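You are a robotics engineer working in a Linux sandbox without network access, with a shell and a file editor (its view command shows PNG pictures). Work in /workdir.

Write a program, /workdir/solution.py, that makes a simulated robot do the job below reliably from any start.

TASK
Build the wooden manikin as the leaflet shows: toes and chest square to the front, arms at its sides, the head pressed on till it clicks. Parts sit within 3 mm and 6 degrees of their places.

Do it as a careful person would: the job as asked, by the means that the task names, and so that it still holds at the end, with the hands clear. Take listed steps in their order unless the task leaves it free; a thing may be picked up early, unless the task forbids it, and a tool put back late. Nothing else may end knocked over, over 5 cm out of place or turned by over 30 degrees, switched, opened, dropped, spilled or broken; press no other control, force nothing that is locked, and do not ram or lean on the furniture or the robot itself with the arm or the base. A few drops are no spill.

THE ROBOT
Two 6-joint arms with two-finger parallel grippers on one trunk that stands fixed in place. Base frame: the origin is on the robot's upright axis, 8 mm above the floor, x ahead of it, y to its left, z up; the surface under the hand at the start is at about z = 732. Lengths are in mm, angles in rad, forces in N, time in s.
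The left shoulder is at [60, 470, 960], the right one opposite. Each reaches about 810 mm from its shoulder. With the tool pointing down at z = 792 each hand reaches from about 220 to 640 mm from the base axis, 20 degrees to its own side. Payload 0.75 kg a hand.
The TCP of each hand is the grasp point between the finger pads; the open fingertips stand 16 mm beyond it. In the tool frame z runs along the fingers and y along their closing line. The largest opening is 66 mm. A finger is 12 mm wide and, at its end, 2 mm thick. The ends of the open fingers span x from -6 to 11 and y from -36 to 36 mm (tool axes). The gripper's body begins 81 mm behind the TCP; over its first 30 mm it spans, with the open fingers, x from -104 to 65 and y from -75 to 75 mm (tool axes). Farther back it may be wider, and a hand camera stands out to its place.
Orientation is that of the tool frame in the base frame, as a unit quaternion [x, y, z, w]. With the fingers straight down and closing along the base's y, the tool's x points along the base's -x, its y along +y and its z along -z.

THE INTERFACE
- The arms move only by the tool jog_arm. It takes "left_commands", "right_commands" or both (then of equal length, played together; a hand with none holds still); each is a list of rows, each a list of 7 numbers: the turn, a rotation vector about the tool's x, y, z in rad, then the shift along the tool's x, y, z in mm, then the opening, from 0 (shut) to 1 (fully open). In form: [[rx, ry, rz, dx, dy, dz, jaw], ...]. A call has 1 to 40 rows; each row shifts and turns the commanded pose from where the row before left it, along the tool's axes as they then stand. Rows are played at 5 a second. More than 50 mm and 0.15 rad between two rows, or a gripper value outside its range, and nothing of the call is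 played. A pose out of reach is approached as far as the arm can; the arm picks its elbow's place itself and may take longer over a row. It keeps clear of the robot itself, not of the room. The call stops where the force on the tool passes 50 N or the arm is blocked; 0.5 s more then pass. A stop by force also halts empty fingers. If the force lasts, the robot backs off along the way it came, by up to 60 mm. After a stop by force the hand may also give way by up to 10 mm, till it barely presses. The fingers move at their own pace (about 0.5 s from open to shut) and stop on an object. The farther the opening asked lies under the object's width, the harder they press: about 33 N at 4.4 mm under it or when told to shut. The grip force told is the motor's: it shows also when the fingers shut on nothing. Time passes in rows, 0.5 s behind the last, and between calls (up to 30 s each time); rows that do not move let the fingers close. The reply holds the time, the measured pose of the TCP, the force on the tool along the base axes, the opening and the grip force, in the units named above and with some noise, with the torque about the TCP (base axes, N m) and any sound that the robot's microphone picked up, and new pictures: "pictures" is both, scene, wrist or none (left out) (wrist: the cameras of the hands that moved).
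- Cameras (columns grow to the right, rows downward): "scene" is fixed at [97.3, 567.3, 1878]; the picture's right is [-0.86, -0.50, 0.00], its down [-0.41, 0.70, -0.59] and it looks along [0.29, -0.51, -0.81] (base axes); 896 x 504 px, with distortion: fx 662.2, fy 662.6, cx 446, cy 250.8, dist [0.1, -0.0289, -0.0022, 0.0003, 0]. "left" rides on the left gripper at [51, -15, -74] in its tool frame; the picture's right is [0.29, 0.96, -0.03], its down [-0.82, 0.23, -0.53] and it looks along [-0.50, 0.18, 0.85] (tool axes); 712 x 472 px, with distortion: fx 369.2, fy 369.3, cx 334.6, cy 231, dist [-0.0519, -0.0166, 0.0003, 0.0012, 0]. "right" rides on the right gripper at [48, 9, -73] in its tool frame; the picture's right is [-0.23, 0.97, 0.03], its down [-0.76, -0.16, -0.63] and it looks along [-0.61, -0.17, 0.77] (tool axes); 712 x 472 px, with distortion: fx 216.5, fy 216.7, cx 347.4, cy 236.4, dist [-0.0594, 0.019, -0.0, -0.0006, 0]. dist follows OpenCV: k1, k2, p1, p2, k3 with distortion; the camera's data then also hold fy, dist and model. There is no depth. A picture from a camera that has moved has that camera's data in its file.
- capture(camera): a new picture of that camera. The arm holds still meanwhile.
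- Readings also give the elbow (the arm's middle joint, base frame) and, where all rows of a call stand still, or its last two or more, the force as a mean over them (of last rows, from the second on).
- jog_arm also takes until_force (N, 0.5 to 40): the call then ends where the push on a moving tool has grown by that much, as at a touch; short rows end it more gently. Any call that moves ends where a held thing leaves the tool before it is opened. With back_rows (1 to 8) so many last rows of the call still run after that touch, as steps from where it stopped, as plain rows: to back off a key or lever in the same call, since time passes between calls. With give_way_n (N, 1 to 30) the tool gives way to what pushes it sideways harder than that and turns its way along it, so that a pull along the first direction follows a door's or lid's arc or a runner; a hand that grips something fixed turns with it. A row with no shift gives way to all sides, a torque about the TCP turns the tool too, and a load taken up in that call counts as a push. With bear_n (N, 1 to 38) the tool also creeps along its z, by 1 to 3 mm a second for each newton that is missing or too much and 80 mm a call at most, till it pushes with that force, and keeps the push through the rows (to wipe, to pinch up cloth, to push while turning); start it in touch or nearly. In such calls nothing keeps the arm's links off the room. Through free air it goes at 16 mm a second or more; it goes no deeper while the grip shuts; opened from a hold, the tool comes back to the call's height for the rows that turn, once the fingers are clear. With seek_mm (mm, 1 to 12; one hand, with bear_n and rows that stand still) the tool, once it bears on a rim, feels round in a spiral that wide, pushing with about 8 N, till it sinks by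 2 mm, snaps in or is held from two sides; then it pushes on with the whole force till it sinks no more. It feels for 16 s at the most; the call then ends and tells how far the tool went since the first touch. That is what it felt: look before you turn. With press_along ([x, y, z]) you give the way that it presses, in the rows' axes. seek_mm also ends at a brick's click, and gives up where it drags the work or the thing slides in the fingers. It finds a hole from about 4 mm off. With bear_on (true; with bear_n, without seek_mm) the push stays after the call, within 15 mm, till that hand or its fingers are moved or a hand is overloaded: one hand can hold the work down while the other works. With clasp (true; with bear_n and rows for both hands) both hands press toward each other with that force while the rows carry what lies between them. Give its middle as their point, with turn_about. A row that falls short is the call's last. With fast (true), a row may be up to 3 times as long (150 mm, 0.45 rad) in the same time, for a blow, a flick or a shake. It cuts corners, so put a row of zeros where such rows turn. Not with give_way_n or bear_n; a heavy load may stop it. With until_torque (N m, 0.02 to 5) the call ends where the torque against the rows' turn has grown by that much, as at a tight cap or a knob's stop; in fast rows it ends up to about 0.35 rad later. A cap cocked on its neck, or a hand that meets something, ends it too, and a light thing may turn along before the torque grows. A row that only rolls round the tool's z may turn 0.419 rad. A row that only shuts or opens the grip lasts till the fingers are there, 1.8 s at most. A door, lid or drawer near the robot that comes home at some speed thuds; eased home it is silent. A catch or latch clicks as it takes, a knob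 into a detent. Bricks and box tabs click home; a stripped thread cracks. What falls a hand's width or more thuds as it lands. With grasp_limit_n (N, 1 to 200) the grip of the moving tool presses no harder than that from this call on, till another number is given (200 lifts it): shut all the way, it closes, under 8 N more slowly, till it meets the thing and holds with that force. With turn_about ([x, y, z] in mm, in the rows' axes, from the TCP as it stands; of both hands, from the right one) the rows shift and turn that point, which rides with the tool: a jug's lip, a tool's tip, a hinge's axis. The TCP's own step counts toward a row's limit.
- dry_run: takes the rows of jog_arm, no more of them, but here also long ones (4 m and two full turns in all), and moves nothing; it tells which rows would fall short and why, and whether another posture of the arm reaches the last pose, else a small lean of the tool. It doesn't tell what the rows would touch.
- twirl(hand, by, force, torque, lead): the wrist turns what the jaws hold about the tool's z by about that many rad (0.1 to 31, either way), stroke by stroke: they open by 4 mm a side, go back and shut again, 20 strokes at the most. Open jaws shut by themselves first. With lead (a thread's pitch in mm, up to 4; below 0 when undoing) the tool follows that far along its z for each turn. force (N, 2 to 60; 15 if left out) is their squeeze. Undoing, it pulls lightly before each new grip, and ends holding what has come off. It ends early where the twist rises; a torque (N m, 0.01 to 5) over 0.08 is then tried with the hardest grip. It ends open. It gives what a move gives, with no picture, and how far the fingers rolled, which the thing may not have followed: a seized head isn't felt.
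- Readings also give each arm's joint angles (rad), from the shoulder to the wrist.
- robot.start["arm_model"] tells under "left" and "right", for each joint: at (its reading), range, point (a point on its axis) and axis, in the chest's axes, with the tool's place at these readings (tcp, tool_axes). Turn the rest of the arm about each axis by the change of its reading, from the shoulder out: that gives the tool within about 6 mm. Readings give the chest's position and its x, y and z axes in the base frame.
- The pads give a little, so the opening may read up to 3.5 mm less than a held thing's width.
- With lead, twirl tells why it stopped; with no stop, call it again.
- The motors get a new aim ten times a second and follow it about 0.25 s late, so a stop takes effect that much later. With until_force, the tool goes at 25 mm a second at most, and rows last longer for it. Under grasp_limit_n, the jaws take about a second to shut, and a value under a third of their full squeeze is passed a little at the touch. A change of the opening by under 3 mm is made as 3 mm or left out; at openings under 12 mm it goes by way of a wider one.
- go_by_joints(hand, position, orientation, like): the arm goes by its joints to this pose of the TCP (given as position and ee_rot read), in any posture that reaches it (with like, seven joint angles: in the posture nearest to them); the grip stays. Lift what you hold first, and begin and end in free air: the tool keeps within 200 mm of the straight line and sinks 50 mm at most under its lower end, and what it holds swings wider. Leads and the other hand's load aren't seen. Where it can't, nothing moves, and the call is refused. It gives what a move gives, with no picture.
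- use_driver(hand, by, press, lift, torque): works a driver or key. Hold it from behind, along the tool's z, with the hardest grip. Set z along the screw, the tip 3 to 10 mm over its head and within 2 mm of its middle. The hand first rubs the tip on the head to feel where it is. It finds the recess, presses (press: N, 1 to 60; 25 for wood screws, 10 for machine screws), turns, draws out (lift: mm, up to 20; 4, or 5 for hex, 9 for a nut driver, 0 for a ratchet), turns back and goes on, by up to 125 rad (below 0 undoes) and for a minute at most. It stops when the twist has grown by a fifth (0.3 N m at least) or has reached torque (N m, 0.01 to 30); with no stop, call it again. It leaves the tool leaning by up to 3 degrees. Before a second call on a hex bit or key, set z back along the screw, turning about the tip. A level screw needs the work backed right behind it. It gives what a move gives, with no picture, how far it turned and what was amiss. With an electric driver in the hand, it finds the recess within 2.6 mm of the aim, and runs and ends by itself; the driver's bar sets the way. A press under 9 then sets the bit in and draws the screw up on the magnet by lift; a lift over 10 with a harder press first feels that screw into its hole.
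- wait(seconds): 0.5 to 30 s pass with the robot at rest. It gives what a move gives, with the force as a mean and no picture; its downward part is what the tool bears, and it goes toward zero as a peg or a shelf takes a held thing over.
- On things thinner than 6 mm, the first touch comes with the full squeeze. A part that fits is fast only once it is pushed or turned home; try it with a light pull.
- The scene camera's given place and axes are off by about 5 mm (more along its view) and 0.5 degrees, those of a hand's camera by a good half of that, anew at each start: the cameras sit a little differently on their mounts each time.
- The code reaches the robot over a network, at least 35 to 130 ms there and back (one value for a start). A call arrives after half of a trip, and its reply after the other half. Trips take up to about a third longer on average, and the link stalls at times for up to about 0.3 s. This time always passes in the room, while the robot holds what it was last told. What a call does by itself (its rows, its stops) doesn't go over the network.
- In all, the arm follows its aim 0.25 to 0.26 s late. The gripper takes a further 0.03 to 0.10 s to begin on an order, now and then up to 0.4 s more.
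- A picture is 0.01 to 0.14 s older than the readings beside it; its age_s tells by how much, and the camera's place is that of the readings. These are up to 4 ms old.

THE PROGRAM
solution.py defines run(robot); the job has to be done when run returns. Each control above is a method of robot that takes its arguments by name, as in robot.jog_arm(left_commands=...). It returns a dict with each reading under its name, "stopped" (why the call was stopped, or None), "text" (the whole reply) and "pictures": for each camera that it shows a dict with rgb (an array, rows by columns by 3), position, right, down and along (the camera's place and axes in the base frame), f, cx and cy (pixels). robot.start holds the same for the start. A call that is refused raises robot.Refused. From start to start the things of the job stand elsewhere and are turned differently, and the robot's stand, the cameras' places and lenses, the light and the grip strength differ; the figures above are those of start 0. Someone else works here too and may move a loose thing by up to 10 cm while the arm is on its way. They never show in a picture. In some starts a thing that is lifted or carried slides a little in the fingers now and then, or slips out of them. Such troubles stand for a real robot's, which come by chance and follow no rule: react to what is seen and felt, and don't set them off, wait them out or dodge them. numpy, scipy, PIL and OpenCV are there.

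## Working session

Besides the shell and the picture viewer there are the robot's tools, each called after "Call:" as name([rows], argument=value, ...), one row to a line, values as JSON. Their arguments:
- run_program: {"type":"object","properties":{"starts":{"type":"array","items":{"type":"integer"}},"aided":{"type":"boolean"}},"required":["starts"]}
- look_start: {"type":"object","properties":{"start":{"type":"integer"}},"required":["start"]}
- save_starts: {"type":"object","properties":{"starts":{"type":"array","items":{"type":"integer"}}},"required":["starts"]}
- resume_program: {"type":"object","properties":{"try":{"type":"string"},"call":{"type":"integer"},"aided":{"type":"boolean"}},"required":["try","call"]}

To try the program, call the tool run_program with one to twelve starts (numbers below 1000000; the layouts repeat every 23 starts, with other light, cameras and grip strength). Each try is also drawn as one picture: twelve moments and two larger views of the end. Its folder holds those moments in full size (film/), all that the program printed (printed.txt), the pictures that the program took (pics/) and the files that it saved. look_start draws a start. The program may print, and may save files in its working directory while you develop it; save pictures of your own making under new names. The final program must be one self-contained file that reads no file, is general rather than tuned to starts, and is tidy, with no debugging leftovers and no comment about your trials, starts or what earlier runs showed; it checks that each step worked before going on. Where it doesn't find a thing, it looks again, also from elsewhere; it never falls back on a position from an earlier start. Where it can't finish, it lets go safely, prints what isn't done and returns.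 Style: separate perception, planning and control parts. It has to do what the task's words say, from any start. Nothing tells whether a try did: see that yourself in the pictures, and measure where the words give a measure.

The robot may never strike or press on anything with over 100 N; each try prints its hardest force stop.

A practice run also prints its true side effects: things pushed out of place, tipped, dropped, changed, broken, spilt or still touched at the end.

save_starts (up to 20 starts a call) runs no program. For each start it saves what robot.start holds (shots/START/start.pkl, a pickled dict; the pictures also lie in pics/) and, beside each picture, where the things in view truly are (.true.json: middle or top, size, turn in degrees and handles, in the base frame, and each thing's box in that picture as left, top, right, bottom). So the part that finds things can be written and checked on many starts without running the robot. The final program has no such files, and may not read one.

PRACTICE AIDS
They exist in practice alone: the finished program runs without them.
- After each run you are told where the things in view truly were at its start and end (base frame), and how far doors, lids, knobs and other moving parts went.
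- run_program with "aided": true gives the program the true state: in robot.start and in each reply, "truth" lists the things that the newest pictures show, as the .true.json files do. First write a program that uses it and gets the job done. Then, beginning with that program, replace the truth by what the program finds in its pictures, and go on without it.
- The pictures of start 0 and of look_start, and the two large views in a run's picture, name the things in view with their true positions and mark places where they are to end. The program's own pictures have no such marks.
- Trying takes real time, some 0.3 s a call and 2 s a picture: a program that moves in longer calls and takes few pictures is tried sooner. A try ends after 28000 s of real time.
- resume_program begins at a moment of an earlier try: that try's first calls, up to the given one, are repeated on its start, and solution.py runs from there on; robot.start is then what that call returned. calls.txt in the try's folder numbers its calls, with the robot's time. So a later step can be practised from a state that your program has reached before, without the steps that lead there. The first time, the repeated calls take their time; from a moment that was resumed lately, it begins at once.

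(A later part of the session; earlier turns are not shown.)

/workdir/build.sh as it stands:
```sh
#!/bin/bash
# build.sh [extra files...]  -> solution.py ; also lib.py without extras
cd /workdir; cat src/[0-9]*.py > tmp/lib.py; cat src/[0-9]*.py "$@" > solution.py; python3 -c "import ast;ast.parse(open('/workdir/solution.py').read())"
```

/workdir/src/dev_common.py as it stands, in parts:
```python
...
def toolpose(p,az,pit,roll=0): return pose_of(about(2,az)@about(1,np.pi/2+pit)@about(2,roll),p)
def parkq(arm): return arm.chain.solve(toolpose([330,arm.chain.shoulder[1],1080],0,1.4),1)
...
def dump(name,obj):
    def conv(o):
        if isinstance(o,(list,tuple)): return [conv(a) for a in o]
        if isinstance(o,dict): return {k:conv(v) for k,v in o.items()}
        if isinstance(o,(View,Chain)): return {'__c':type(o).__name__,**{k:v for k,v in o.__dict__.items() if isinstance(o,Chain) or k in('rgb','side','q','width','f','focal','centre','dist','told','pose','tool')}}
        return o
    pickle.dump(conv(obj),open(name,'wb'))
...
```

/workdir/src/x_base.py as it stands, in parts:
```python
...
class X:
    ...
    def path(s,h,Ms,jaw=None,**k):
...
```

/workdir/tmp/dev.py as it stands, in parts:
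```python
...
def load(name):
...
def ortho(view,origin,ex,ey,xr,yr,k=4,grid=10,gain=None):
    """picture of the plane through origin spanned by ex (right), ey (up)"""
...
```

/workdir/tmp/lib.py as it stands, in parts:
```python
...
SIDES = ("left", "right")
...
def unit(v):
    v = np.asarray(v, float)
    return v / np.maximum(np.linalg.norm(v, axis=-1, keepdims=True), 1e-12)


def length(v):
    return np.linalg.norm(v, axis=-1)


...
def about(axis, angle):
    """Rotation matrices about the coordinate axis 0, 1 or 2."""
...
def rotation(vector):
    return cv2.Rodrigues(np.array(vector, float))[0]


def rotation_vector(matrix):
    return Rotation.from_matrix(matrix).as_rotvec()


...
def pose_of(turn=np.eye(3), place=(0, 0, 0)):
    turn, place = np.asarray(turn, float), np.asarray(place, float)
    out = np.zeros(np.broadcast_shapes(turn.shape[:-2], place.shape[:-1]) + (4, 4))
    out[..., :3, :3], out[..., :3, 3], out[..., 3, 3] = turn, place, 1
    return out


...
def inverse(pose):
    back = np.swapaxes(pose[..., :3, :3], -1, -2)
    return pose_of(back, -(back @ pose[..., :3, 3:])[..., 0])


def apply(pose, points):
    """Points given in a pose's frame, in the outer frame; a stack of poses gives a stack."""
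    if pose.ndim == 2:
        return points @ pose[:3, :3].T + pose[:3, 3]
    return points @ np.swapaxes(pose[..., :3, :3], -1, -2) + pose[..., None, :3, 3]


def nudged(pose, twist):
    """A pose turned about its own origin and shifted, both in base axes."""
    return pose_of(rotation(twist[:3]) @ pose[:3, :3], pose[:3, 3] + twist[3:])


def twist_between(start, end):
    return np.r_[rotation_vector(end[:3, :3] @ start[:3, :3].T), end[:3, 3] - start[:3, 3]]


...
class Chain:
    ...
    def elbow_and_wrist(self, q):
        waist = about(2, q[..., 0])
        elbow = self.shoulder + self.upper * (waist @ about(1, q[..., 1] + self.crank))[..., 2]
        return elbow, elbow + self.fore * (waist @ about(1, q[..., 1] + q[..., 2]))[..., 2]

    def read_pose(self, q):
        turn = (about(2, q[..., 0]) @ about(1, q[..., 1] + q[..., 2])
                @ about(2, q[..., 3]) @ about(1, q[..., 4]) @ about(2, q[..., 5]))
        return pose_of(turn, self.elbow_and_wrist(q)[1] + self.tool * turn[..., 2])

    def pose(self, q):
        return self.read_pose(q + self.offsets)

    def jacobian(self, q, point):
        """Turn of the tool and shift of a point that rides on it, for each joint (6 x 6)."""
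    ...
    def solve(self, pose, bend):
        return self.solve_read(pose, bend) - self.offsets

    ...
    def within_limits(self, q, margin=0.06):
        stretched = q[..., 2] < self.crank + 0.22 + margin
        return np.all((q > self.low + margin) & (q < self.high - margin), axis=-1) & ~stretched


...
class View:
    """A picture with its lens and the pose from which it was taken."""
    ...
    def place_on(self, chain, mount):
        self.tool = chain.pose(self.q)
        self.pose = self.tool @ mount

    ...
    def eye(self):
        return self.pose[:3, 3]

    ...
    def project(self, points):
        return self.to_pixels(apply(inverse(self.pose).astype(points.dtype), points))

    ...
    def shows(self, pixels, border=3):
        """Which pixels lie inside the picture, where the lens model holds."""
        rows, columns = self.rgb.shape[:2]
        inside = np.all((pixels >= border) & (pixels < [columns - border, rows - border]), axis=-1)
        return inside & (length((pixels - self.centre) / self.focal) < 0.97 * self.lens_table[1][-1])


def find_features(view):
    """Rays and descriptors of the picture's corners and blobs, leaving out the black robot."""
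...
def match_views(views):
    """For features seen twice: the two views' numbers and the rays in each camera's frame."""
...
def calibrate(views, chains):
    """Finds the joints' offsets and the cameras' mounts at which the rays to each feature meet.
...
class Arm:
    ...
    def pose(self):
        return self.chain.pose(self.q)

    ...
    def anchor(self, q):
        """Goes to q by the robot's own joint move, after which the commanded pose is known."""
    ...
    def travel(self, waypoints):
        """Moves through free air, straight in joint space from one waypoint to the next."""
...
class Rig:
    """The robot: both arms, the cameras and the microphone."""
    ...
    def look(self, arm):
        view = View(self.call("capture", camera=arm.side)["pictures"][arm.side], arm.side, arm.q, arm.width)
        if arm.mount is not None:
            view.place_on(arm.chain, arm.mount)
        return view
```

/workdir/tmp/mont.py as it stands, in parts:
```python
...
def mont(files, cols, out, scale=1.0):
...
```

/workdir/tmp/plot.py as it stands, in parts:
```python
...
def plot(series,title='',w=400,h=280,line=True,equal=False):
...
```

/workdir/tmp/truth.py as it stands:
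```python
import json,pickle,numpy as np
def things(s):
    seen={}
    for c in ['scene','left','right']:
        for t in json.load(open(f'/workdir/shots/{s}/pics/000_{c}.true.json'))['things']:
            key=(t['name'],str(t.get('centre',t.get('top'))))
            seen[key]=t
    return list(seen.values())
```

View /workdir/tmp/m1.png

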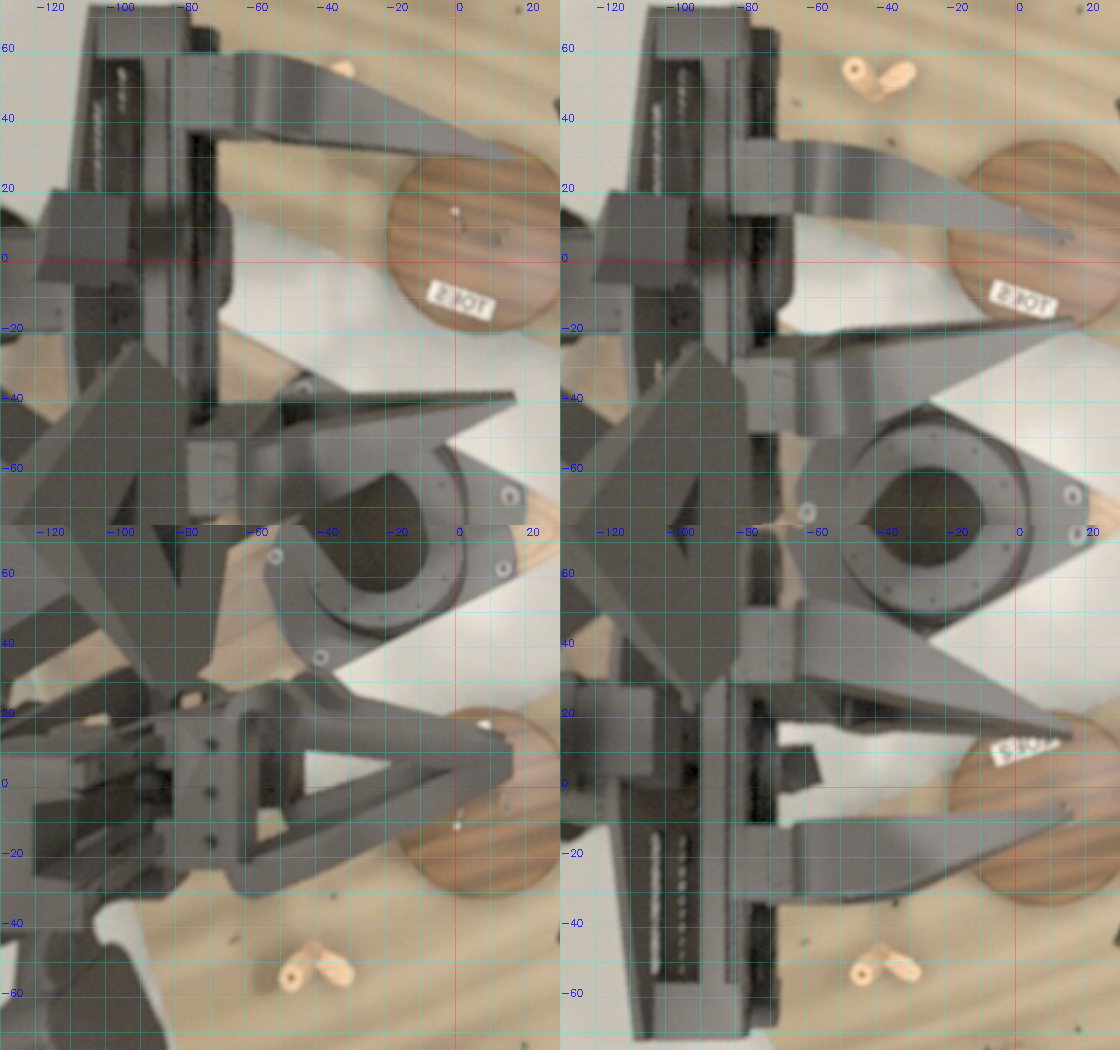

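```bash
cd /workdir/tmp && cat > g2.py <<'E'
from dev import *
D=load('../runs/016_start0/data.pkl');V,L,A=load('../runs/016_start0/survey.pkl')
ch={h:A[h][0] for h in A}
for h in A: print(h,ch[h].offsets*1e3,A[h][1][:3,3])
new=[D[i][0] for i in(0,5,20,27,31,40)];old=[v.pose.copy() for v in new]
m,L2=calibrate(V+new,ch)
for h in A: print(h,ch[h].offsets*1e3,twist_between(A[h][1],m[h])*[1e3,1e3,1e3,1,1,1])
for v,o in zip(new,old): print(twist_between(o,v.pose)*[1e3,1e3,1e3,1,1,1])
print(twist_between(D[0][1],ch['right'].pose(D[0][3]))*[1e3,1e3,1e3,1,1,1])
for h in SIDES: Q=np.array([v.q for v in V if v.side==h]);print(Q.min(0),Q.max(0))
mont([v.rgb[...,::-1] for v in V[::4]+new[::3]],4,'m1.png',.45)
E
python3 g2.py; cat kfit.py | head -50
```

```text
left [ -11.37    0.15   -5.18    6.15  -39.55 -101.64] [ 51.39 -15.94 -69.53]
right [  30.92    6.41   -6.22 -114.65   -5.88  -51.25] [ 48.58  13.1  -73.75]
left [ -10.76    0.3    -6.34    6.18  -38.51 -101.12] [ 0.18  0.47  0.06 -0.09 -0.26 -0.54]
right [  31.16    5.6    -6.37 -114.71   -5.26  -51.33] [ 0.01 -0.18  0.    0.03 -0.03 -0.02]
[-0.13 -0.65  0.22  0.28  0.73  0.63]
[-0.13 -0.65  0.22  0.28  0.73  0.63]
[-0.13 -0.65  0.22  0.28  0.73  0.63]
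[ 0.57 -0.47  0.33 -0.16  0.6   0.62]
[ 0.57 -0.47  0.33 -0.16  0.6   0.62]
[ 0.57 -0.47  0.33 -0.16  0.6   0.62]
[ 0.11 -0.44  0.17 -0.09  0.06  0.37]
[-1.26 -0.11  0.66 -0.2   0.98 -1.  ] [-0.6   0.69  1.85  0.48  2.02  1.11]
[ 0.41 -0.49  0.81 -0.28  0.8  -0.89] [1.27 0.58 2.21 0.17 1.78 1.08]
from ba import *
from scipy.optimize import least_squares
from plot import *
def frames(h,q):
    R0=rz(q[0]);R1=R0@ry(q[1]);e=SH[h]+R1@[59.55,0,300];R2=R1@ry(q[2]);w=e+R2@[0,0,300];R3=R2@rz(q[3]);R4=R3@ry(q[4]);R5=R4@rz(q[5])
    return np.array([[0,0,1],R0[:,1],R0[:,1],R2[:,2],R3[:,1],R4[:,2]]),np.array([SH[h],SH[h],e,w,w,w]),R5
def grav(h,q):
    A,P,R=frames(h,q)
    ms=[(1,0.79,P[1]+(P[2]-P[1])*0.68),(2,0.32+0.41,P[2]+(P[3]-P[2])*0.62),(3,0.115+0.42+0.18,P[3]+R[:,2]*105)]
    tau=np.zeros(6)
    for k,m,c in ms:
        for j in range(6 if k==3 else k+1): tau[j]+=A[j]@np.cross(c-P[j],[0,0,-9.81*m])/1000
    return tau
if __name__=='__main__':
  ims=[]
  for s in sys.argv[1:]:
    D=pickle.load(open(f'/workdir/runs/009_start{s}/data.pkl','rb'));C,X,S0,e,tr=pickle.load(open(f'/workdir/tmp/ba{s}.pkl','rb'))
    idx=[i for i,d in enumerate(D) if d[0]!='scene']
    mount={}
    for h in SH:
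        Ms=np.array([inv(d[1])@camT(d[3]) for d in D if d[0]==h]);mount[h]=T(Rot.from_matrix(Ms[:,:3,:3]).mean().as_matrix(),Ms[:,:3,3].mean(0))
    Q={i:min(ik(D[i][0],camT(D[i][3])@inv(mount[D[i][0]])),key=lambda q:abs(q-D[i][2]).sum()) for i in idx}
    G={i:grav(D[i][0],Q[i]) for i in idx}
    L={i:np.linalg.cholesky(np.linalg.inv(np.linalg.inv(S0[6*i:6*i+6,6*i:6*i+6])+np.diag([1e-3]*3+[.3]*3)**2)).T for i in idx}
    def gauge(p,M): return T(rot(p[:3])@M[:3,:3],(1+p[6])*rot(p[:3])@(M[:3,3]-[400,0,1000])+p[3:6]+[400,0,1000])
    def par(p,h): return p[7:23] if h=='left' else p[23:39]
    def res(p,raw=False):
        out=[]
        for i in idx:
            h=D[i][0];a=par(p,h)
            M=fk(h,Q[i]+a[:6]+np.r_[0,a[6:10],0]*G[i])@mount[h]@T(rot(a[10:13]),a[13:16]);Ci=gauge(p,C[i])
            d=np.r_[rv(Ci[:3,:3]@M[:3,:3].T),Ci[:3,3]-M[:3,3]]
            out.append(d if raw else L[i]@d)
        if raw: return np.array(out)
        return np.r_[np.concatenate(out),p[7:]/np.tile([.05]*6+[.05]*4+[.005]*3+[3]*3,2)]
    o=least_squares(res,np.zeros(39),loss='soft_l1',x_scale='jac');p=o.x
    r=res(p,True);print(s,'rms mrad',r[:,:3].std(0)*1000,'mm',r[:,3:].std(0),'chi',np.sqrt(np.mean(o.fun**2)),'gauge',p[:3]*1000,p[3:7])
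    for h in SH:
        a=par(p,h);print(h,a[:6]*1000,a[6:10]*1000,a[10:13]*1000,a[13:])
        ii=[i for i in idx if D[i][0]==h]
        dq=np.array([min(ik(h,gauge(p,C[i])@inv(mount[h]@T(rot(a[10:13]),a[13:16])))or[Q[i]],key=lambda q:abs(q-Q[i]).sum())-Q[i] for i in ii])*1000
        for j in range(6):
            g=np.array([G[i][j] if j not in(0,5) else Q[i][j] for i in ii]);sg=np.array([(Q[i]-D[i][4])[j] for i in ii]);sg=sg>np.median(sg)
            ims.append(plot([(g[sg],dq[sg,j]),(g[~sg],dq[~sg,j])],f'{s} {h} {j}',w=280,h=190,line=False))
  mont(ims,6,'/workdir/tmp/m1.png')
```

View /workdir/tmp/m1.png

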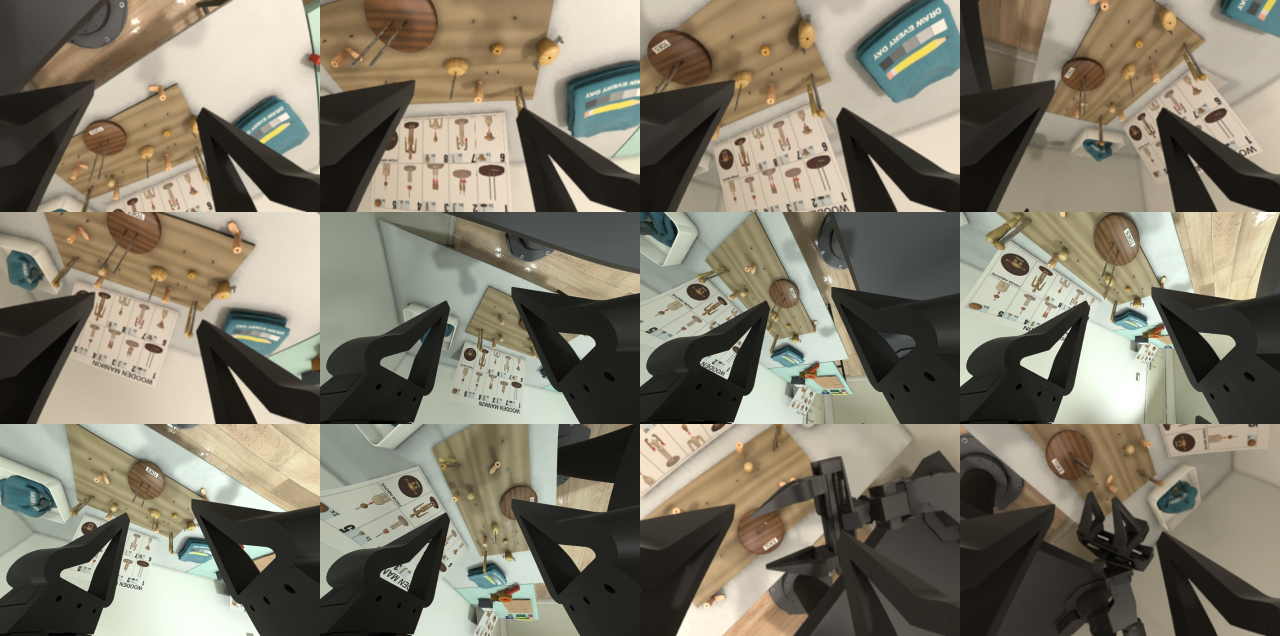

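```bash
cd /workdir && cat > src/e9.py <<'E'
def run(robot):
    rig=Rig(robot);rng=np.random.default_rng(1);views=[];extra=[]
    for arm in rig.arms.values(): arm.anchor(parkq(arm))
    for h,arm in rig.arms.items():
        mount=inverse(pose_of(Rotation.from_quat(rig.robot.start[h+'_ee_rot']).as_matrix(),rig.robot.start[h+'_position']))@View(rig.robot.start['pictures'][h],h).told
        Q=[]
        while len(Q)<70:
            p=np.array([rng.uniform(220,520),rng.uniform(-380,230),rng.uniform(990,1100)])
            d=p-arm.chain.shoulder;az=np.arctan2(d[1],d[0])+rng.uniform(-1.4,1.4)
            M=toolpose(p,az,np.radians(len(Q)/70*110-5+rng.normal(0,5)),rng.uniform(-3,3));q=arm.chain.solve(M,rng.choice([1,-1]))
            C=M@mount;v=unit(np.array([600,-80,780])-C[:3,3])
            if arm.chain.within_limits(q) and abs(q[4])>.2 and q[2]>.55 and abs(q[3])<2.2 and v@C[:3,2]>0.85: Q.append(q)
        while Q:
            q=Q.pop(int(np.argmin([np.abs(q-arm.q).sum() for q in Q])))
            try: arm.anchor(q)
            except Trouble as e: continue
            views.append(rig.look(arm));extra.append(arm.way.copy())
        try: arm.anchor(parkq(arm))
        except Trouble: arm.anchor(arm.q);arm.travel([parkq(arm)])
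    dump('data.pkl',(views,extra,{h:a.chain for h,a in rig.arms.items()}));print(len(views))
E
./build.sh src/dev_common.py src/e9.py
cat > tmp/k2.py <<'E'
from dev import *
import scipy.sparse as sp
def grav(ch,q):
    e,w=ch.elbow_and_wrist(q);P=ch.read_pose(q);tau=np.zeros(6)
    for k,m,c in[(2,0.79,ch.shoulder+(e-ch.shoulder)*.68),(3,.73,e+(w-e)*.62),(6,.535,w+P[:3,2]*105),(6,.18,w+P[:3,2]*105-P[:3,0]*60)]:
        tau[:k]+=(ch.jacobian(q,c)[5]*-9.81*m/1000)[:k]
    return tau
if __name__=='__main__':
  ims=[]
  for run in sys.argv[1:]:
    V,W,ch=load(run+'/data.pkl')
    if not os.path.exists(run+'/m.pkl'): pickle.dump(match_views(V),open(run+'/m.pkl','wb'))
    M=pickle.load(open(run+'/m.pkl','rb'));lib.match_views=lambda v:M
    mounts,L=calibrate(V,ch);a,b,ra,rb=M;f=np.array([v.f for v in V]);N=len(V)
    for h in ch: print(h,ch[h].offsets*1e3)
    def poses(d,m): return np.array([ch[v.side].pose(v.q+d[i])@nudged(mounts[v.side],m[v.side=='right'] if 0 else m[int(v.side=='right')]) for i,v in enumerate(V)])
    def miss(PA,PB):
        A=np.einsum('nij,nj->ni',PA[a,:3,:3],ra);B=np.einsum('nij,nj->ni',PB[b,:3,:3],rb);t=PB[b,:3,3]-PA[a,:3,3]
        ca,cb=np.cross(t,A),np.cross(t,B);return (ca*B).sum(1)/np.maximum(np.hypot(length(cb)/f[a],length(ca)/f[b]),.05)
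    d=np.zeros((N,6));m=np.zeros((2,6));n=len(a)
    sig=np.r_[np.full(6*N,.01),np.tile([.004]*3+[3]*3,2)]
    for tol in(8,4,2,1,.7,.5,.5,.5):
        P=poses(d,m);r=miss(P,P);rows=[];cols=[];vals=[]
        for j in range(6):
            P2=poses(d+1e-6*np.eye(6)[j],m)
            rows+=[np.arange(n)]*2;cols+=[6*a+j,6*b+j];vals+=[(miss(P2,P)-r)*1e6,(miss(P,P2)-r)*1e6]
        for j in range(12):
            P2=poses(d,m+1e-6*np.eye(12)[j].reshape(2,6));rows.append(np.arange(n));cols.append(np.full(n,6*N+j));vals.append((miss(P2,P2)-r)*1e6)
        J=sp.csr_matrix((np.concatenate(vals),(np.concatenate(rows),np.concatenate(cols))))
        w=.5/(tol*(1+(r/tol)**2))**2;H=(J.T@sp.diags(w)@J).toarray()+np.diag(sig**-2.)
        x=np.linalg.solve(H,J.T@(w*r)+np.r_[d.ravel(),m.ravel()]/sig**2);d-=x[:-12].reshape(N,6);m-=x[-12:].reshape(2,6)
        print(round(np.median(abs(r)),3),end=' ')
    print(m*[1e3,1e3,1e3,1,1,1])
    Q=np.array([v.q+ch[v.side].offsets for v in V]);G=np.array([grav(ch[v.side],q) for v,q in zip(V,Q)]);W=np.array(W)
    pickle.dump((Q,G,W,d,[v.side for v in V]),open(run+'/d.pkl','wb'))
    for h in ch:
        k=np.array([v.side==h for v in V])
        for j in range(6):
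            g=Q[:,0] if j==0 else G[:,j]
            ims.append(plot([(g[k&s],d[k&s,j]*1e3) for s in(W[:,j]>0,W[:,j]<=0)],f'{h} {j}',w=230,h=170,line=False))
  mont(ims,6,'m1.png')
E
```

```text
(no output)
```

Call:
run_program(starts=[0,1])

```text
start 0: the program ran to its end; ended at 227 s after 284 calls; force stops 0; side effects: none; picture: runs/017_start0/film.png
truly, at the start (base frame, mm): manikin plinth middle [421.0, -61.0, 818.0], turned -104.0 degrees; manikin shin middle [391.0, 151.0, 761.0], turned -43.0 degrees; manikin thigh middle [598.0, 37.0, 772.0], turned 158.0 degrees; manikin shin middle [454.0, -206.0, 771.0], turned 115.0 degrees; manikin thigh middle [604.0, -185.0, 772.0], turned 153.0 degrees; hip block middle [536.0, 5.0, 798.0], turned 74.0 degrees; waist ball middle [519.0, 92.0, 750.0], turned -75.0 degrees; chest block middle [532.0, 179.0, 767.0], turned -41.0 degrees; manikin arm middle [636.0, 127.0, 811.0], turned -99.0 degrees; manikin arm middle [552.0, -270.0, 811.0], turned -99.0 degrees; manikin head middle [558.0, -166.0, 765.0], turned 160.0 degrees; manikin board middle [511.0, -72.0, 802.0], turned -99.0 degrees
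truly, at the end (base frame, mm): manikin plinth middle [421.0, -61.0, 818.0], turned -104.0 degrees; manikin shin middle [391.0, 151.0, 761.0], turned -43.0 degrees; manikin thigh middle [598.0, 37.0, 772.0], turned 158.0 degrees; manikin shin middle [454.0, -206.0, 771.0], turned 115.0 degrees; manikin thigh middle [604.0, -185.0, 772.0], turned 153.0 degrees; hip block middle [536.0, 5.0, 798.0], turned 74.0 degrees; waist ball middle [519.0, 92.0, 750.0], turned -75.0 degrees; chest block middle [532.0, 179.0, 767.0], turned -41.0 degrees; manikin arm middle [636.0, 127.0, 811.0], turned -99.0 degrees; manikin arm middle [552.0, -270.0, 811.0], turned -99.0 degrees; manikin head middle [558.0, -166.0, 765.0], turned 160.0 degrees; teal t-shirt middle [627.0, -512.0, 769.0], its own corners (two of the hem, then the upper outer ends) [[566.0, -509.0, 738.0], [620.0, -509.0, 738.0], [652.0, -615.0, 737.0], [584.0, -430.0, 738.0]], the middle of its top edge [710.0, -529.0, 740.0], 19% lying open; shirt basket middle [623.0, -523.0, 762.0], turned -95.0 degrees
140

start 1: the program ran to its end; ended at 238 s after 284 calls; force stops 0; side effects: none; picture: runs/017_start1/film.png
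truly, at the start (base frame, mm): manikin plinth middle [384.0, -97.0, 815.0], turned 15.0 degrees; manikin shin middle [473.0, 130.0, 769.0], turned -47.0 degrees; manikin thigh middle [611.0, -51.0, 770.0], turned 177.0 degrees; manikin shin middle [651.0, -255.0, 769.0], turned 41.0 degrees; manikin thigh middle [543.0, -220.0, 770.0], turned 155.0 degrees; hip block middle [502.0, -105.0, 795.0], turned -15.0 degrees; waist ball middle [507.0, -251.0, 748.0], turned 93.0 degrees; chest block middle [368.0, 220.0, 754.0], turned 156.0 degrees; manikin arm middle [589.0, 182.0, 808.0], turned -85.0 degrees; manikin arm middle [598.0, -218.0, 808.0], turned -85.0 degrees; manikin head middle [560.0, -153.0, 751.0], turned -38.0 degrees; teal t-shirt middle [711.0, -439.0, 766.0], its own corners (two of the hem, then the upper outer ends) [[651.0, -446.0, 735.0], [704.0, -437.0, 735.0], [753.0, -536.0, 735.0], [655.0, -365.0, 735.0]], the middle of its top edge [796.0, -441.0, 737.0], 19% lying open; manikin board middle [513.0, -37.0, 799.0], turned -86.0 degrees; shirt basket middle [709.0, -450.0, 759.0], turned -86.0 degrees
truly, at the end (base frame, mm): manikin plinth middle [384.0, -97.0, 815.0], turned 15.0 degrees; manikin shin middle [473.0, 130.0, 769.0], turned -47.0 degrees; manikin thigh middle [611.0, -51.0, 770.0], turned 177.0 degrees; manikin shin middle [651.0, -255.0, 769.0], turned 41.0 degrees; manikin thigh middle [543.0, -220.0, 770.0], turned 155.0 degrees; hip block middle [502.0, -105.0, 795.0], turned -15.0 degrees; waist ball middle [507.0, -251.0, 748.0], turned 93.0 degrees; chest block middle [368.0, 220.0, 754.0], turned 156.0 degrees; manikin arm middle [589.0, 182.0, 808.0], turned -85.0 degrees; manikin arm middle [598.0, -218.0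, 808.0], turned -85.0 degrees; manikin head middle [560.0, -153.0, 751.0], turned -38.0 degrees; folded teal t-shirt middle [614.0, 439.0, 780.0]
140
```

```bash
cd /workdir/tmp && time python3 k2.py ../runs/017_start0 ../runs/017_start1
```

```text
left [ -11.08   -0.91   -5.67    7.41  -38.31 -102.19]
right [  32.32    1.75   -3.62 -115.77   -6.3   -52.33]
0.288 0.183 0.178 0.175 0.173 0.171 0.171 0.17 [[ 1.12 -2.5  -2.58 -0.06 -0.39  1.01]
 [-0.8  -1.09  1.41 -0.1  -0.2   1.75]]
left [ 10.77   1.9    0.88 -23.86   6.03 -11.49]
right [ 4.25  5.97 -2.85 -4.41 -6.52 40.24]
0.285 0.16 0.156 0.154 0.153 0.152 0.152 0.152 [[-0.39 -0.51  0.12 -0.09 -0.55 -0.27]
 [-0.13 -0.33 -0.75  0.14 -0.06 -0.4 ]]
real	2m21.429s
user	2m30.567s
sys	0m11.217s
```

View /workdir/tmp/m1.png

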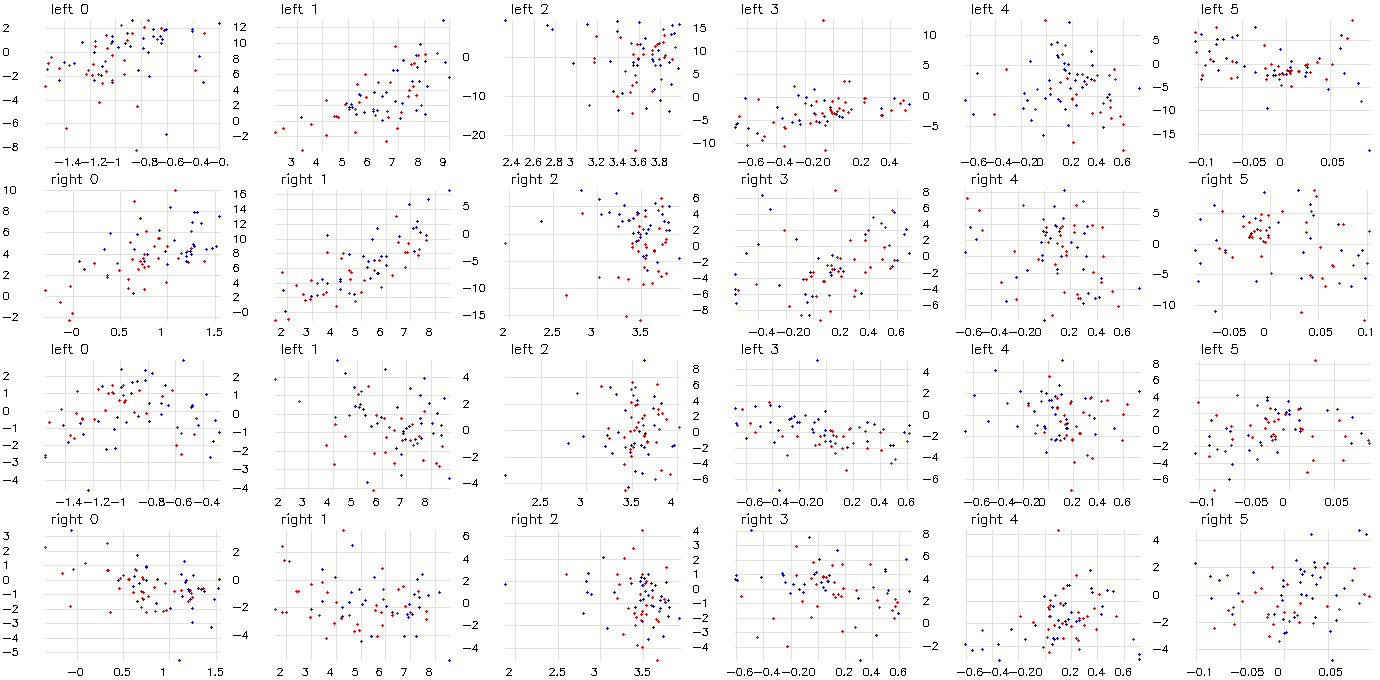

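```bash
cd /workdir/tmp && cat > g3.py <<'E'
from dev import *
run='../runs/017_start0'
V,W,ch=load(run+'/data.pkl');M=pickle.load(open(run+'/m.pkl','rb'));print(len(M[0]));M=[m[::4] for m in M];lib.match_views=lambda v:M
mounts,L=calibrate(V,ch)
D=load('../runs/016_start0/data.pkl');V0,L0,A=load('../runs/016_start0/survey.pkl')
S=[1e3,1e3,1e3,1,1,1]
for h in ch: print(h,ch[h].offsets*1e3,twist_between(A[h][1],mounts[h])*S)
for i in(0,6,12,30):
    v,P,w,q=D[i];o=v.pose.copy();v.place_on(ch['left'],mounts['left'])
    print(twist_between(o,v.pose)*S,twist_between(P,ch['right'].pose(q))*S,q,P[:3,3])
z=L[:,2];print(np.histogram(z[(L[:,0]<640)&(L[:,0]>350)],np.arange(728,762,1.))[0])
z=L0[:,2];print(np.histogram(z[(L0[:,0]<640)&(L0[:,0]>350)],np.arange(728,762,1.))[0])
ims=[]
for i in(0,3,6,9):
    v,P,w,q=D[i];v.place_on(ch['left'],mounts['left']);P=ch['right'].pose(q);im=v.rgb[...,::-1].copy()
    for p in v.project(apply(P,np.array([[x,y,16.] for x in(-3,8) for y in(-33,33)]))): cv2.circle(im,tuple(np.round(p).astype(int)),2,(0,0,255),-1)
    ims.append(im[60:400,150:600])
mont(ims,2,'m1.png')
E
python3 g3.py
```

```text
624186
left [ -11.15   -0.84   -5.71    7.42  -38.32 -102.17] [-0.52 -1.05  0.55  0.18 -0.63 -0.2 ]
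right [  32.24    1.89   -3.66 -115.78   -6.29  -52.31] [-1.   -0.12  0.22  0.21 -0.83  0.32]
[ 1.14 -0.29  0.42  0.61  0.75  0.98] [ 0.66 -3.03  2.28 -1.24 -0.04  1.43] [ 0.78  0.24  2.15 -0.16 -0.77  3.  ] [ 399.12  -59.48 1006.13]
[ 1.14 -0.29  0.42  0.61  0.75  0.98] [ 0.65 -3.04  2.26 -1.24 -0.04  1.42] [ 0.78  0.23  2.15 -0.16 -0.77 -0.  ] [ 400.15  -59.64 1010.84]
[ 1.14 -0.29  0.42  0.61  0.75  0.98] [ 0.65 -3.03  2.27 -1.24 -0.04  1.43] [ 0.78  0.23  2.15 -0.15 -0.77 -3.  ] [ 400.23  -59.27 1009.14]
[-0.47 -0.59  0.22 -0.26  1.17  0.56] [ 0.65 -3.04  2.27 -1.24 -0.04  1.42] [ 0.77  0.23  2.15 -0.17 -0.76  0.01] [ 400.83  -60.48 1008.62]
[ 0  0  0  1  3  1  0  1  1  0  3  6  7 16  8  3  2  8 19 21 11 13  6  0  0  5  9 14  9  5 11  3  2]
[ 0  0  0  0  2  1  1  0  0  0  8  3  4  6  5  4  0 11  8 10 11  7  3  2  0  3  7  4  5  9  4  7  5]
```

View /workdir/tmp/m1.png

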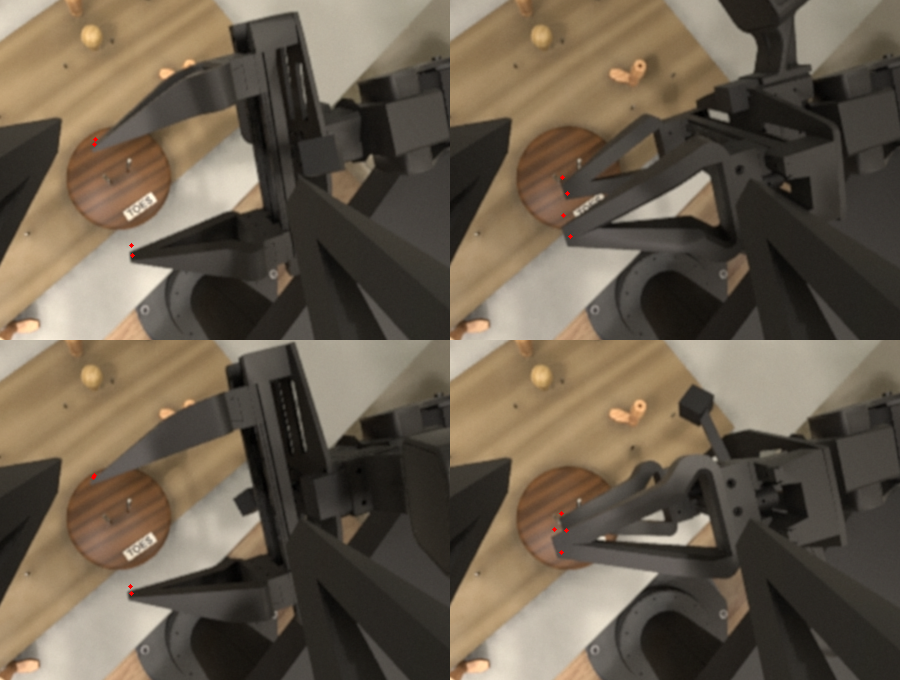

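```bash
cd /workdir/tmp && cat > k3.py <<'E'
from dev import *
from k2 import grav
def fit(run,variants):
    V,W,ch=load(run+'/data.pkl');M=pickle.load(open(run+'/m.pkl','rb'));k=np.random.default_rng(0).permutation(len(M[0]))[:40000];M=[m[k] for m in M];lib.match_views=lambda v:M
    mounts,L=calibrate(V,ch);a,b,ra,rb=M;f=np.array([v.f for v in V]);N=len(V);W=np.array(W)
    side=np.array([v.side=='right' for v in V]).astype(int);Q=np.array([v.q for v in V]);off=np.array([ch[h].offsets for h in SIDES])
    G=np.array([grav(ch[v.side],v.q+ch[v.side].offsets) for v in V])
    blocks=dict(off=[.05]*6,mount=[.004]*3+[3]*3,grav=[1e-9,.003,.003,.02,.02,.05],gain=[.01]*6,way=[.005]*6,play=[.005]*6,link=[3]*3,base=[3]*3+[.005]*3,lens=[.01,.01],wave=[.005]*12,lin=[1.],tilt=[.005]*10)
    for var in variants:
        names=['off','mount']+var;sig=np.tile(np.concatenate([blocks[n] for n in names]),2)
        def un(x):
            out=[]
            for s in(0,1):
                y=x.reshape(2,-1)[s];p={n:np.zeros(len(blocks[n])) for n in blocks};i=0
                for n in names: p[n]=y[i:i+len(blocks[n])];i+=len(blocks[n])
                out.append(p)
            return out
        def fk(c,q,p):
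            t=[rotation([*p['tilt'][2*i:2*i+2],0] if i in(2,4) else [p['tilt'][2*i],0,p['tilt'][2*i+1]]) for i in range(5)]
            R=rotation(p['base'][3:])@about(2,q[:,0])@t[0]@about(1,q[:,1]);e=c.shoulder+p['base'][:3]+(c.upper+p['link'][0])*(R@about(1,c.crank))[...,2]
            R=R@t[1]@about(1,q[:,2]);w=e+(c.fore+p['link'][1])*R[...,2];R=R@t[2]@about(2,q[:,3])@t[3]@about(1,q[:,4])@t[4]@about(2,q[:,5])
            return pose_of(R,w+(c.tool+p['link'][2])*R[...,2])
        def miss(x):
            P=np.zeros((N,4,4));ps=un(x)
            for s,h in enumerate(SIDES):
                p=ps[s];k=side==s;q=Q[k];d=off[s]+p['off']+p['grav']*G[k]+p['gain']*q+p['way']*W[k]+p['play']*np.sign(G[k])+p['wave'][:6]*np.sin(q)+p['wave'][6:]*np.cos(q)
                T=fk(ch[h],q+d,p)
                if 'lin' in var:
                    T0=fk(ch[h],q,p);T1=fk(ch[h],q+d*1e-3,p)
                    TL=pose_of(Rotation.from_rotvec(rotation_vector(T1[:,:3,:3]@T0[:,:3,:3].swapaxes(1,2))*1e3).as_matrix()@T0[:,:3,:3],T0[:,:3,3]+(T1-T0)[:,:3,3]*1e3)
                    T=T+p['lin']*(TL-T)
                P[k]=T@nudged(mounts[h],p['mount'])
            ln=np.array([p['lens'] for p in ps])
            def fix(r,i):
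                r2=(r[:,0]**2+r[:,1]**2)/r[:,2]**2;r=r.copy();r[:,2]*=1+ln[side[i],0]+ln[side[i],1]*r2;return unit(r)
            A=np.einsum('nij,nj->ni',P[a,:3,:3],fix(ra,a));B=np.einsum('nij,nj->ni',P[b,:3,:3],fix(rb,b));t=P[b,:3,3]-P[a,:3,3]
            ca,cb=np.cross(t,A),np.cross(t,B);return (ca*B).sum(1)/np.maximum(np.hypot(length(cb)/f[a],length(ca)/f[b]),.05)
        x=np.zeros(len(sig))
        for tol in(1,.5,.5,.5,.5,.5):
            r=miss(x);J=np.stack([miss(x+1e-3*e)-r for e in np.diag(sig)],1)*1e3;w=.25/(tol*(1+(r/tol)**2))**2
            x-=1.3*sig*np.linalg.solve((J.T*w)@J+np.eye(len(x)),(J.T*w)@r+x/sig)
        r=miss(x);print(var,'cost %.4f med %.3f'%(np.mean(r*r/(r*r+.25)),np.median(abs(r))),*[p[n]*(1e3 if blocks[n][-1]<.5 else 1) for n in var for p in un(x)])
fit(sys.argv[1],[v.split(',') if v else [] for v in sys.argv[2:]])
E
export OMP_NUM_THREADS=1; for s in 0 1; do python3 k3.py ../runs/017_start$s "" lin grav gain way play link base lens wave tilt > k3_$s.txt & done; wait; cat k3_0.txt k3_1.txt
```

```text
[] cost 0.3612 med 0.290
['lin'] cost 0.3585 med 0.286 [-0.17] [-0.27]
['grav'] cost 0.3545 med 0.280 [ 0.   -0.07 -0.83  0.2  -0.06 -6.86] [ 0.    0.05 -1.    0.8  -0.05  5.74]
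['gain'] cost 0.3550 med 0.279 [-0.72  0.32  0.53 -0.16 -0.36  0.27] [-1.05 -0.35 -0.41  0.04  0.3  -0.01]
['way'] cost 0.3516 med 0.275 [0.13 0.27 0.27 0.24 0.27 0.22] [0.13 0.04 0.11 0.04 0.18 0.1 ]
['play'] cost 0.3583 med 0.284 [ 0.    0.03  0.01  0.27 -0.03 -0.35] [ 0.    0.01  0.01  0.43 -0.2   0.24]
['link'] cost 0.3575 med 0.283 [-0.48  0.56  0.1 ] [-1.63 -0.38 -0.13]
['base'] cost 0.3552 med 0.283 [  -11.45 -2554.89  1052.87     3.19     2.01     0.02] [   10.45  2558.72 -1054.49    -5.94    -2.02    -0.05]
['lens'] cost 0.3595 med 0.286 [ 1.67 -1.47] [ 3.63 -0.  ]
['wave'] cost 0.3490 med 0.272 [-2.77 -0.15 -0.61 -0.1  -0.5   0.25  0.54  1.88 -0.5  -0.55 -0.81  0.25] [-1.31 -1.54 -1.93  0.04 -0.38 -0.    1.28  1.67  1.34 -0.3  -0.07 -0.2 ]
['tilt'] cost 0.3533 med 0.277 [-0.83 -0.03 -0.28  0.01 -0.96  0.07  0.7  -0.   -0.14 -0.  ] [-1.58  0.    2.23 -0.06  1.52  0.7  -0.03 -0.01  0.29 -0.01]
[] cost 0.3706 med 0.287
['lin'] cost 0.3703 med 0.287 [0.94] [-0.39]
['grav'] cost 0.3642 med 0.277 [ 0.    0.22 -0.47 -2.16 -1.29  1.04] [ 0.    0.07 -0.57 -0.04 -0.27  9.95]
['gain'] cost 0.3653 med 0.281 [-0.29  1.65 -0.16  0.27 -0.7   0.02] [-1.22 -0.9  -0.25 -0.11 -0.42 -0.24]
['way'] cost 0.3516 med 0.260 [0.1  0.22 0.5  0.58 0.59 0.63] [0.19 0.16 0.21 0.38 0.41 0.32]
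['play'] cost 0.3661 med 0.280 [ 0.   -0.01 -0.01 -0.73 -0.22  0.22] [ 0.   -0.   -0.01  0.04 -0.02  0.33]
['link'] cost 0.3697 med 0.287 [-0.1  -0.17 -0.04] [-0.42  0.41  0.07]
['base'] cost 0.3659 med 0.281 [ -3.61 534.99 414.14  -1.81  -2.01  -0.01] [   3.75 -534.55 -413.47    0.73    2.01    0.  ]
['lens'] cost 0.3697 med 0.285 [-0.16 -0.48] [3.21 0.48]
['wave'] cost 0.3617 med 0.273 [ 2.52  2.56 -1.34  0.43  0.19  0.03 -0.91  1.68 -0.45  0.14  0.72 -0.86] [-1.48 -1.02 -0.16 -0.11 -0.59 -0.32  0.53  1.66  0.62  0.03 -0.18 -0.16]
['tilt'] cost 0.3653 med 0.279 [ 1.92 -0.   -0.21 -0.05  0.23  0.28 -0.31 -0.01 -0.25 -0.01] [ 0.53 -0.01 -0.32  0.23 -0.01 -1.08  0.29 -0.01 -0.19 -0.  ]
```

```bash
cd /workdir/tmp && cat > g4.py <<'E'
from dev import *
from scipy.optimize import least_squares
run='../runs/017_start0';mv=lib.match_views
V,W,ch=load(run+'/data.pkl');M=pickle.load(open(run+'/m.pkl','rb'));M=[m[::10] for m in M];lib.match_views=lambda v:M
mounts,L=calibrate(V,ch)
for c in ch.values(): print(c.shoulder,c.upper,c.fore,c.tool,c.crank)
D=load('../runs/016_start0/data.pkl');S=[1e3,1e3,1e3,1,1,1]
F=[find_features(v) for v in V]
V0,L0,A=load('../runs/016_start0/survey.pkl')
for v in[D[0][0],D[6][0],D[30][0],V0[3],V0[10],V0[25],V0[33]]:
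    v.place_on(ch[v.side],mounts[v.side]);r0,c0=find_features(v);E=[];R=[];R0=[]
    for u,(r,c) in zip(V,F):
        s=c0@c.T;p=s.argmax(1);b=s.max(1);s[np.arange(len(s)),p]=0;g=1-b<.5*(1-s.max(1))
        E.append(np.tile(u.eye,(g.sum(),1)));R.append(r[p[g]]@u.pose[:3,:3].T);R0.append(r0[g])
    E,R,R0=map(np.concatenate,(E,R,R0))
    def res(x):
        P=nudged(v.pose,x);a=R0@P[:3,:3].T;t=E-P[:3,3];ca,cb=np.cross(t,a),np.cross(t,R);return (ca*R).sum(1)/np.hypot(length(ca),length(cb))*300
    o=least_squares(res,np.zeros(6),loss='cauchy',f_scale=.5,x_scale=1/np.array(S));print(v.side,len(E),np.median(abs(res(np.zeros(6)))),np.median(abs(o.fun)),o.x*S)
v,P,w,q=D[0];print(P[:3,3],P[:3,2],v.eye,v.pose[:3,:3])
E
python3 g4.py
```

```text
[ 59.8 470.1 959.9] 305.8164318672232 299.96974847474206 199.71527232537807 0.19621853134658584
[  59.8 -469.9  959.9] 305.8417564689296 300.03261489378116 199.72115561452165 0.19568660342624988
left 4346 0.24007779163127968 0.21055703280922952 [ 2.05  9.83  0.    4.56 -1.    3.73]
left 4238 0.23582954715120294 0.20109577286829405 [ 2.31  9.29  0.16  4.21 -1.23  3.77]
left 2745 0.2891883847759124 0.2213823534947513 [ 3.33  4.16 -2.01  3.12 -0.7   3.3 ]
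left 4267 0.329237275663652 0.2752208522655758 [ 1.53  0.71  0.09 -0.04 -0.6   0.11]
left 4722 0.2840896733727869 0.2519970802176308 [ 1.32 -1.18 -0.07  0.13 -0.18 -0.05]
right 4958 0.33588315666455704 0.3037171471671565 [ 0.29 -0.54 -0.43  0.4  -0.32 -0.16]
right 3515 0.3391804191717044 0.31246819709504225 [-1.58  0.47 -1.8   0.12  1.53  0.46]
[ 399.12  -59.48 1006.13] [ 0.54  0.84 -0.06] [ 400.4   -49.63 1211.85] [[-0.76 -0.65 -0.07]
 [-0.63  0.76 -0.16]
 [ 0.15 -0.08 -0.99]]
```

```bash
cd /workdir/tmp && cat > g5.py <<'E'
from dev import *
from truth import things
run='../runs/017_start0'
V,W,ch=load(run+'/data.pkl');M=pickle.load(open(run+'/m.pkl','rb'));M=[m[::10] for m in M];lib.match_views=lambda v:M
mounts,L=calibrate(V,ch)
D=load('../runs/016_start0/data.pkl')
print([(t['name'],t.get('centre'),t.get('size')) for t in things(0) if 'plinth' in t['name'] or 'board' in t['name']])
ims=[]
for v in[D[0][0],D[30][0]]+V[::2]:
    v.place_on(ch[v.side],mounts[v.side])
    c=np.array([421-42,-61+10,758.5]);p=v.project(c)
    if not v.shows(p,20) or v.rgb[int(p[1]),int(p[0])].max()<70: continue
    im=ortho(v,c,np.array([1.,0,0]),np.array([0,1.,0]),(-20,20),(-25,25),3.5);cv2.putText(im,v.side[0]+str((v.eye-c).round().astype(int)),(0,170),0,.35,(0,255,255));ims.append(im)
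mont(ims[:36],9,'m1.png')
E
python3 g5.py
```

```text
[('manikin plinth', [421.0, -61.0, 818.0], [127.0, 127.0, 151.0]), ('manikin board', [511.0, -72.0, 802.0], [513.0, 277.0, 139.0])]
```

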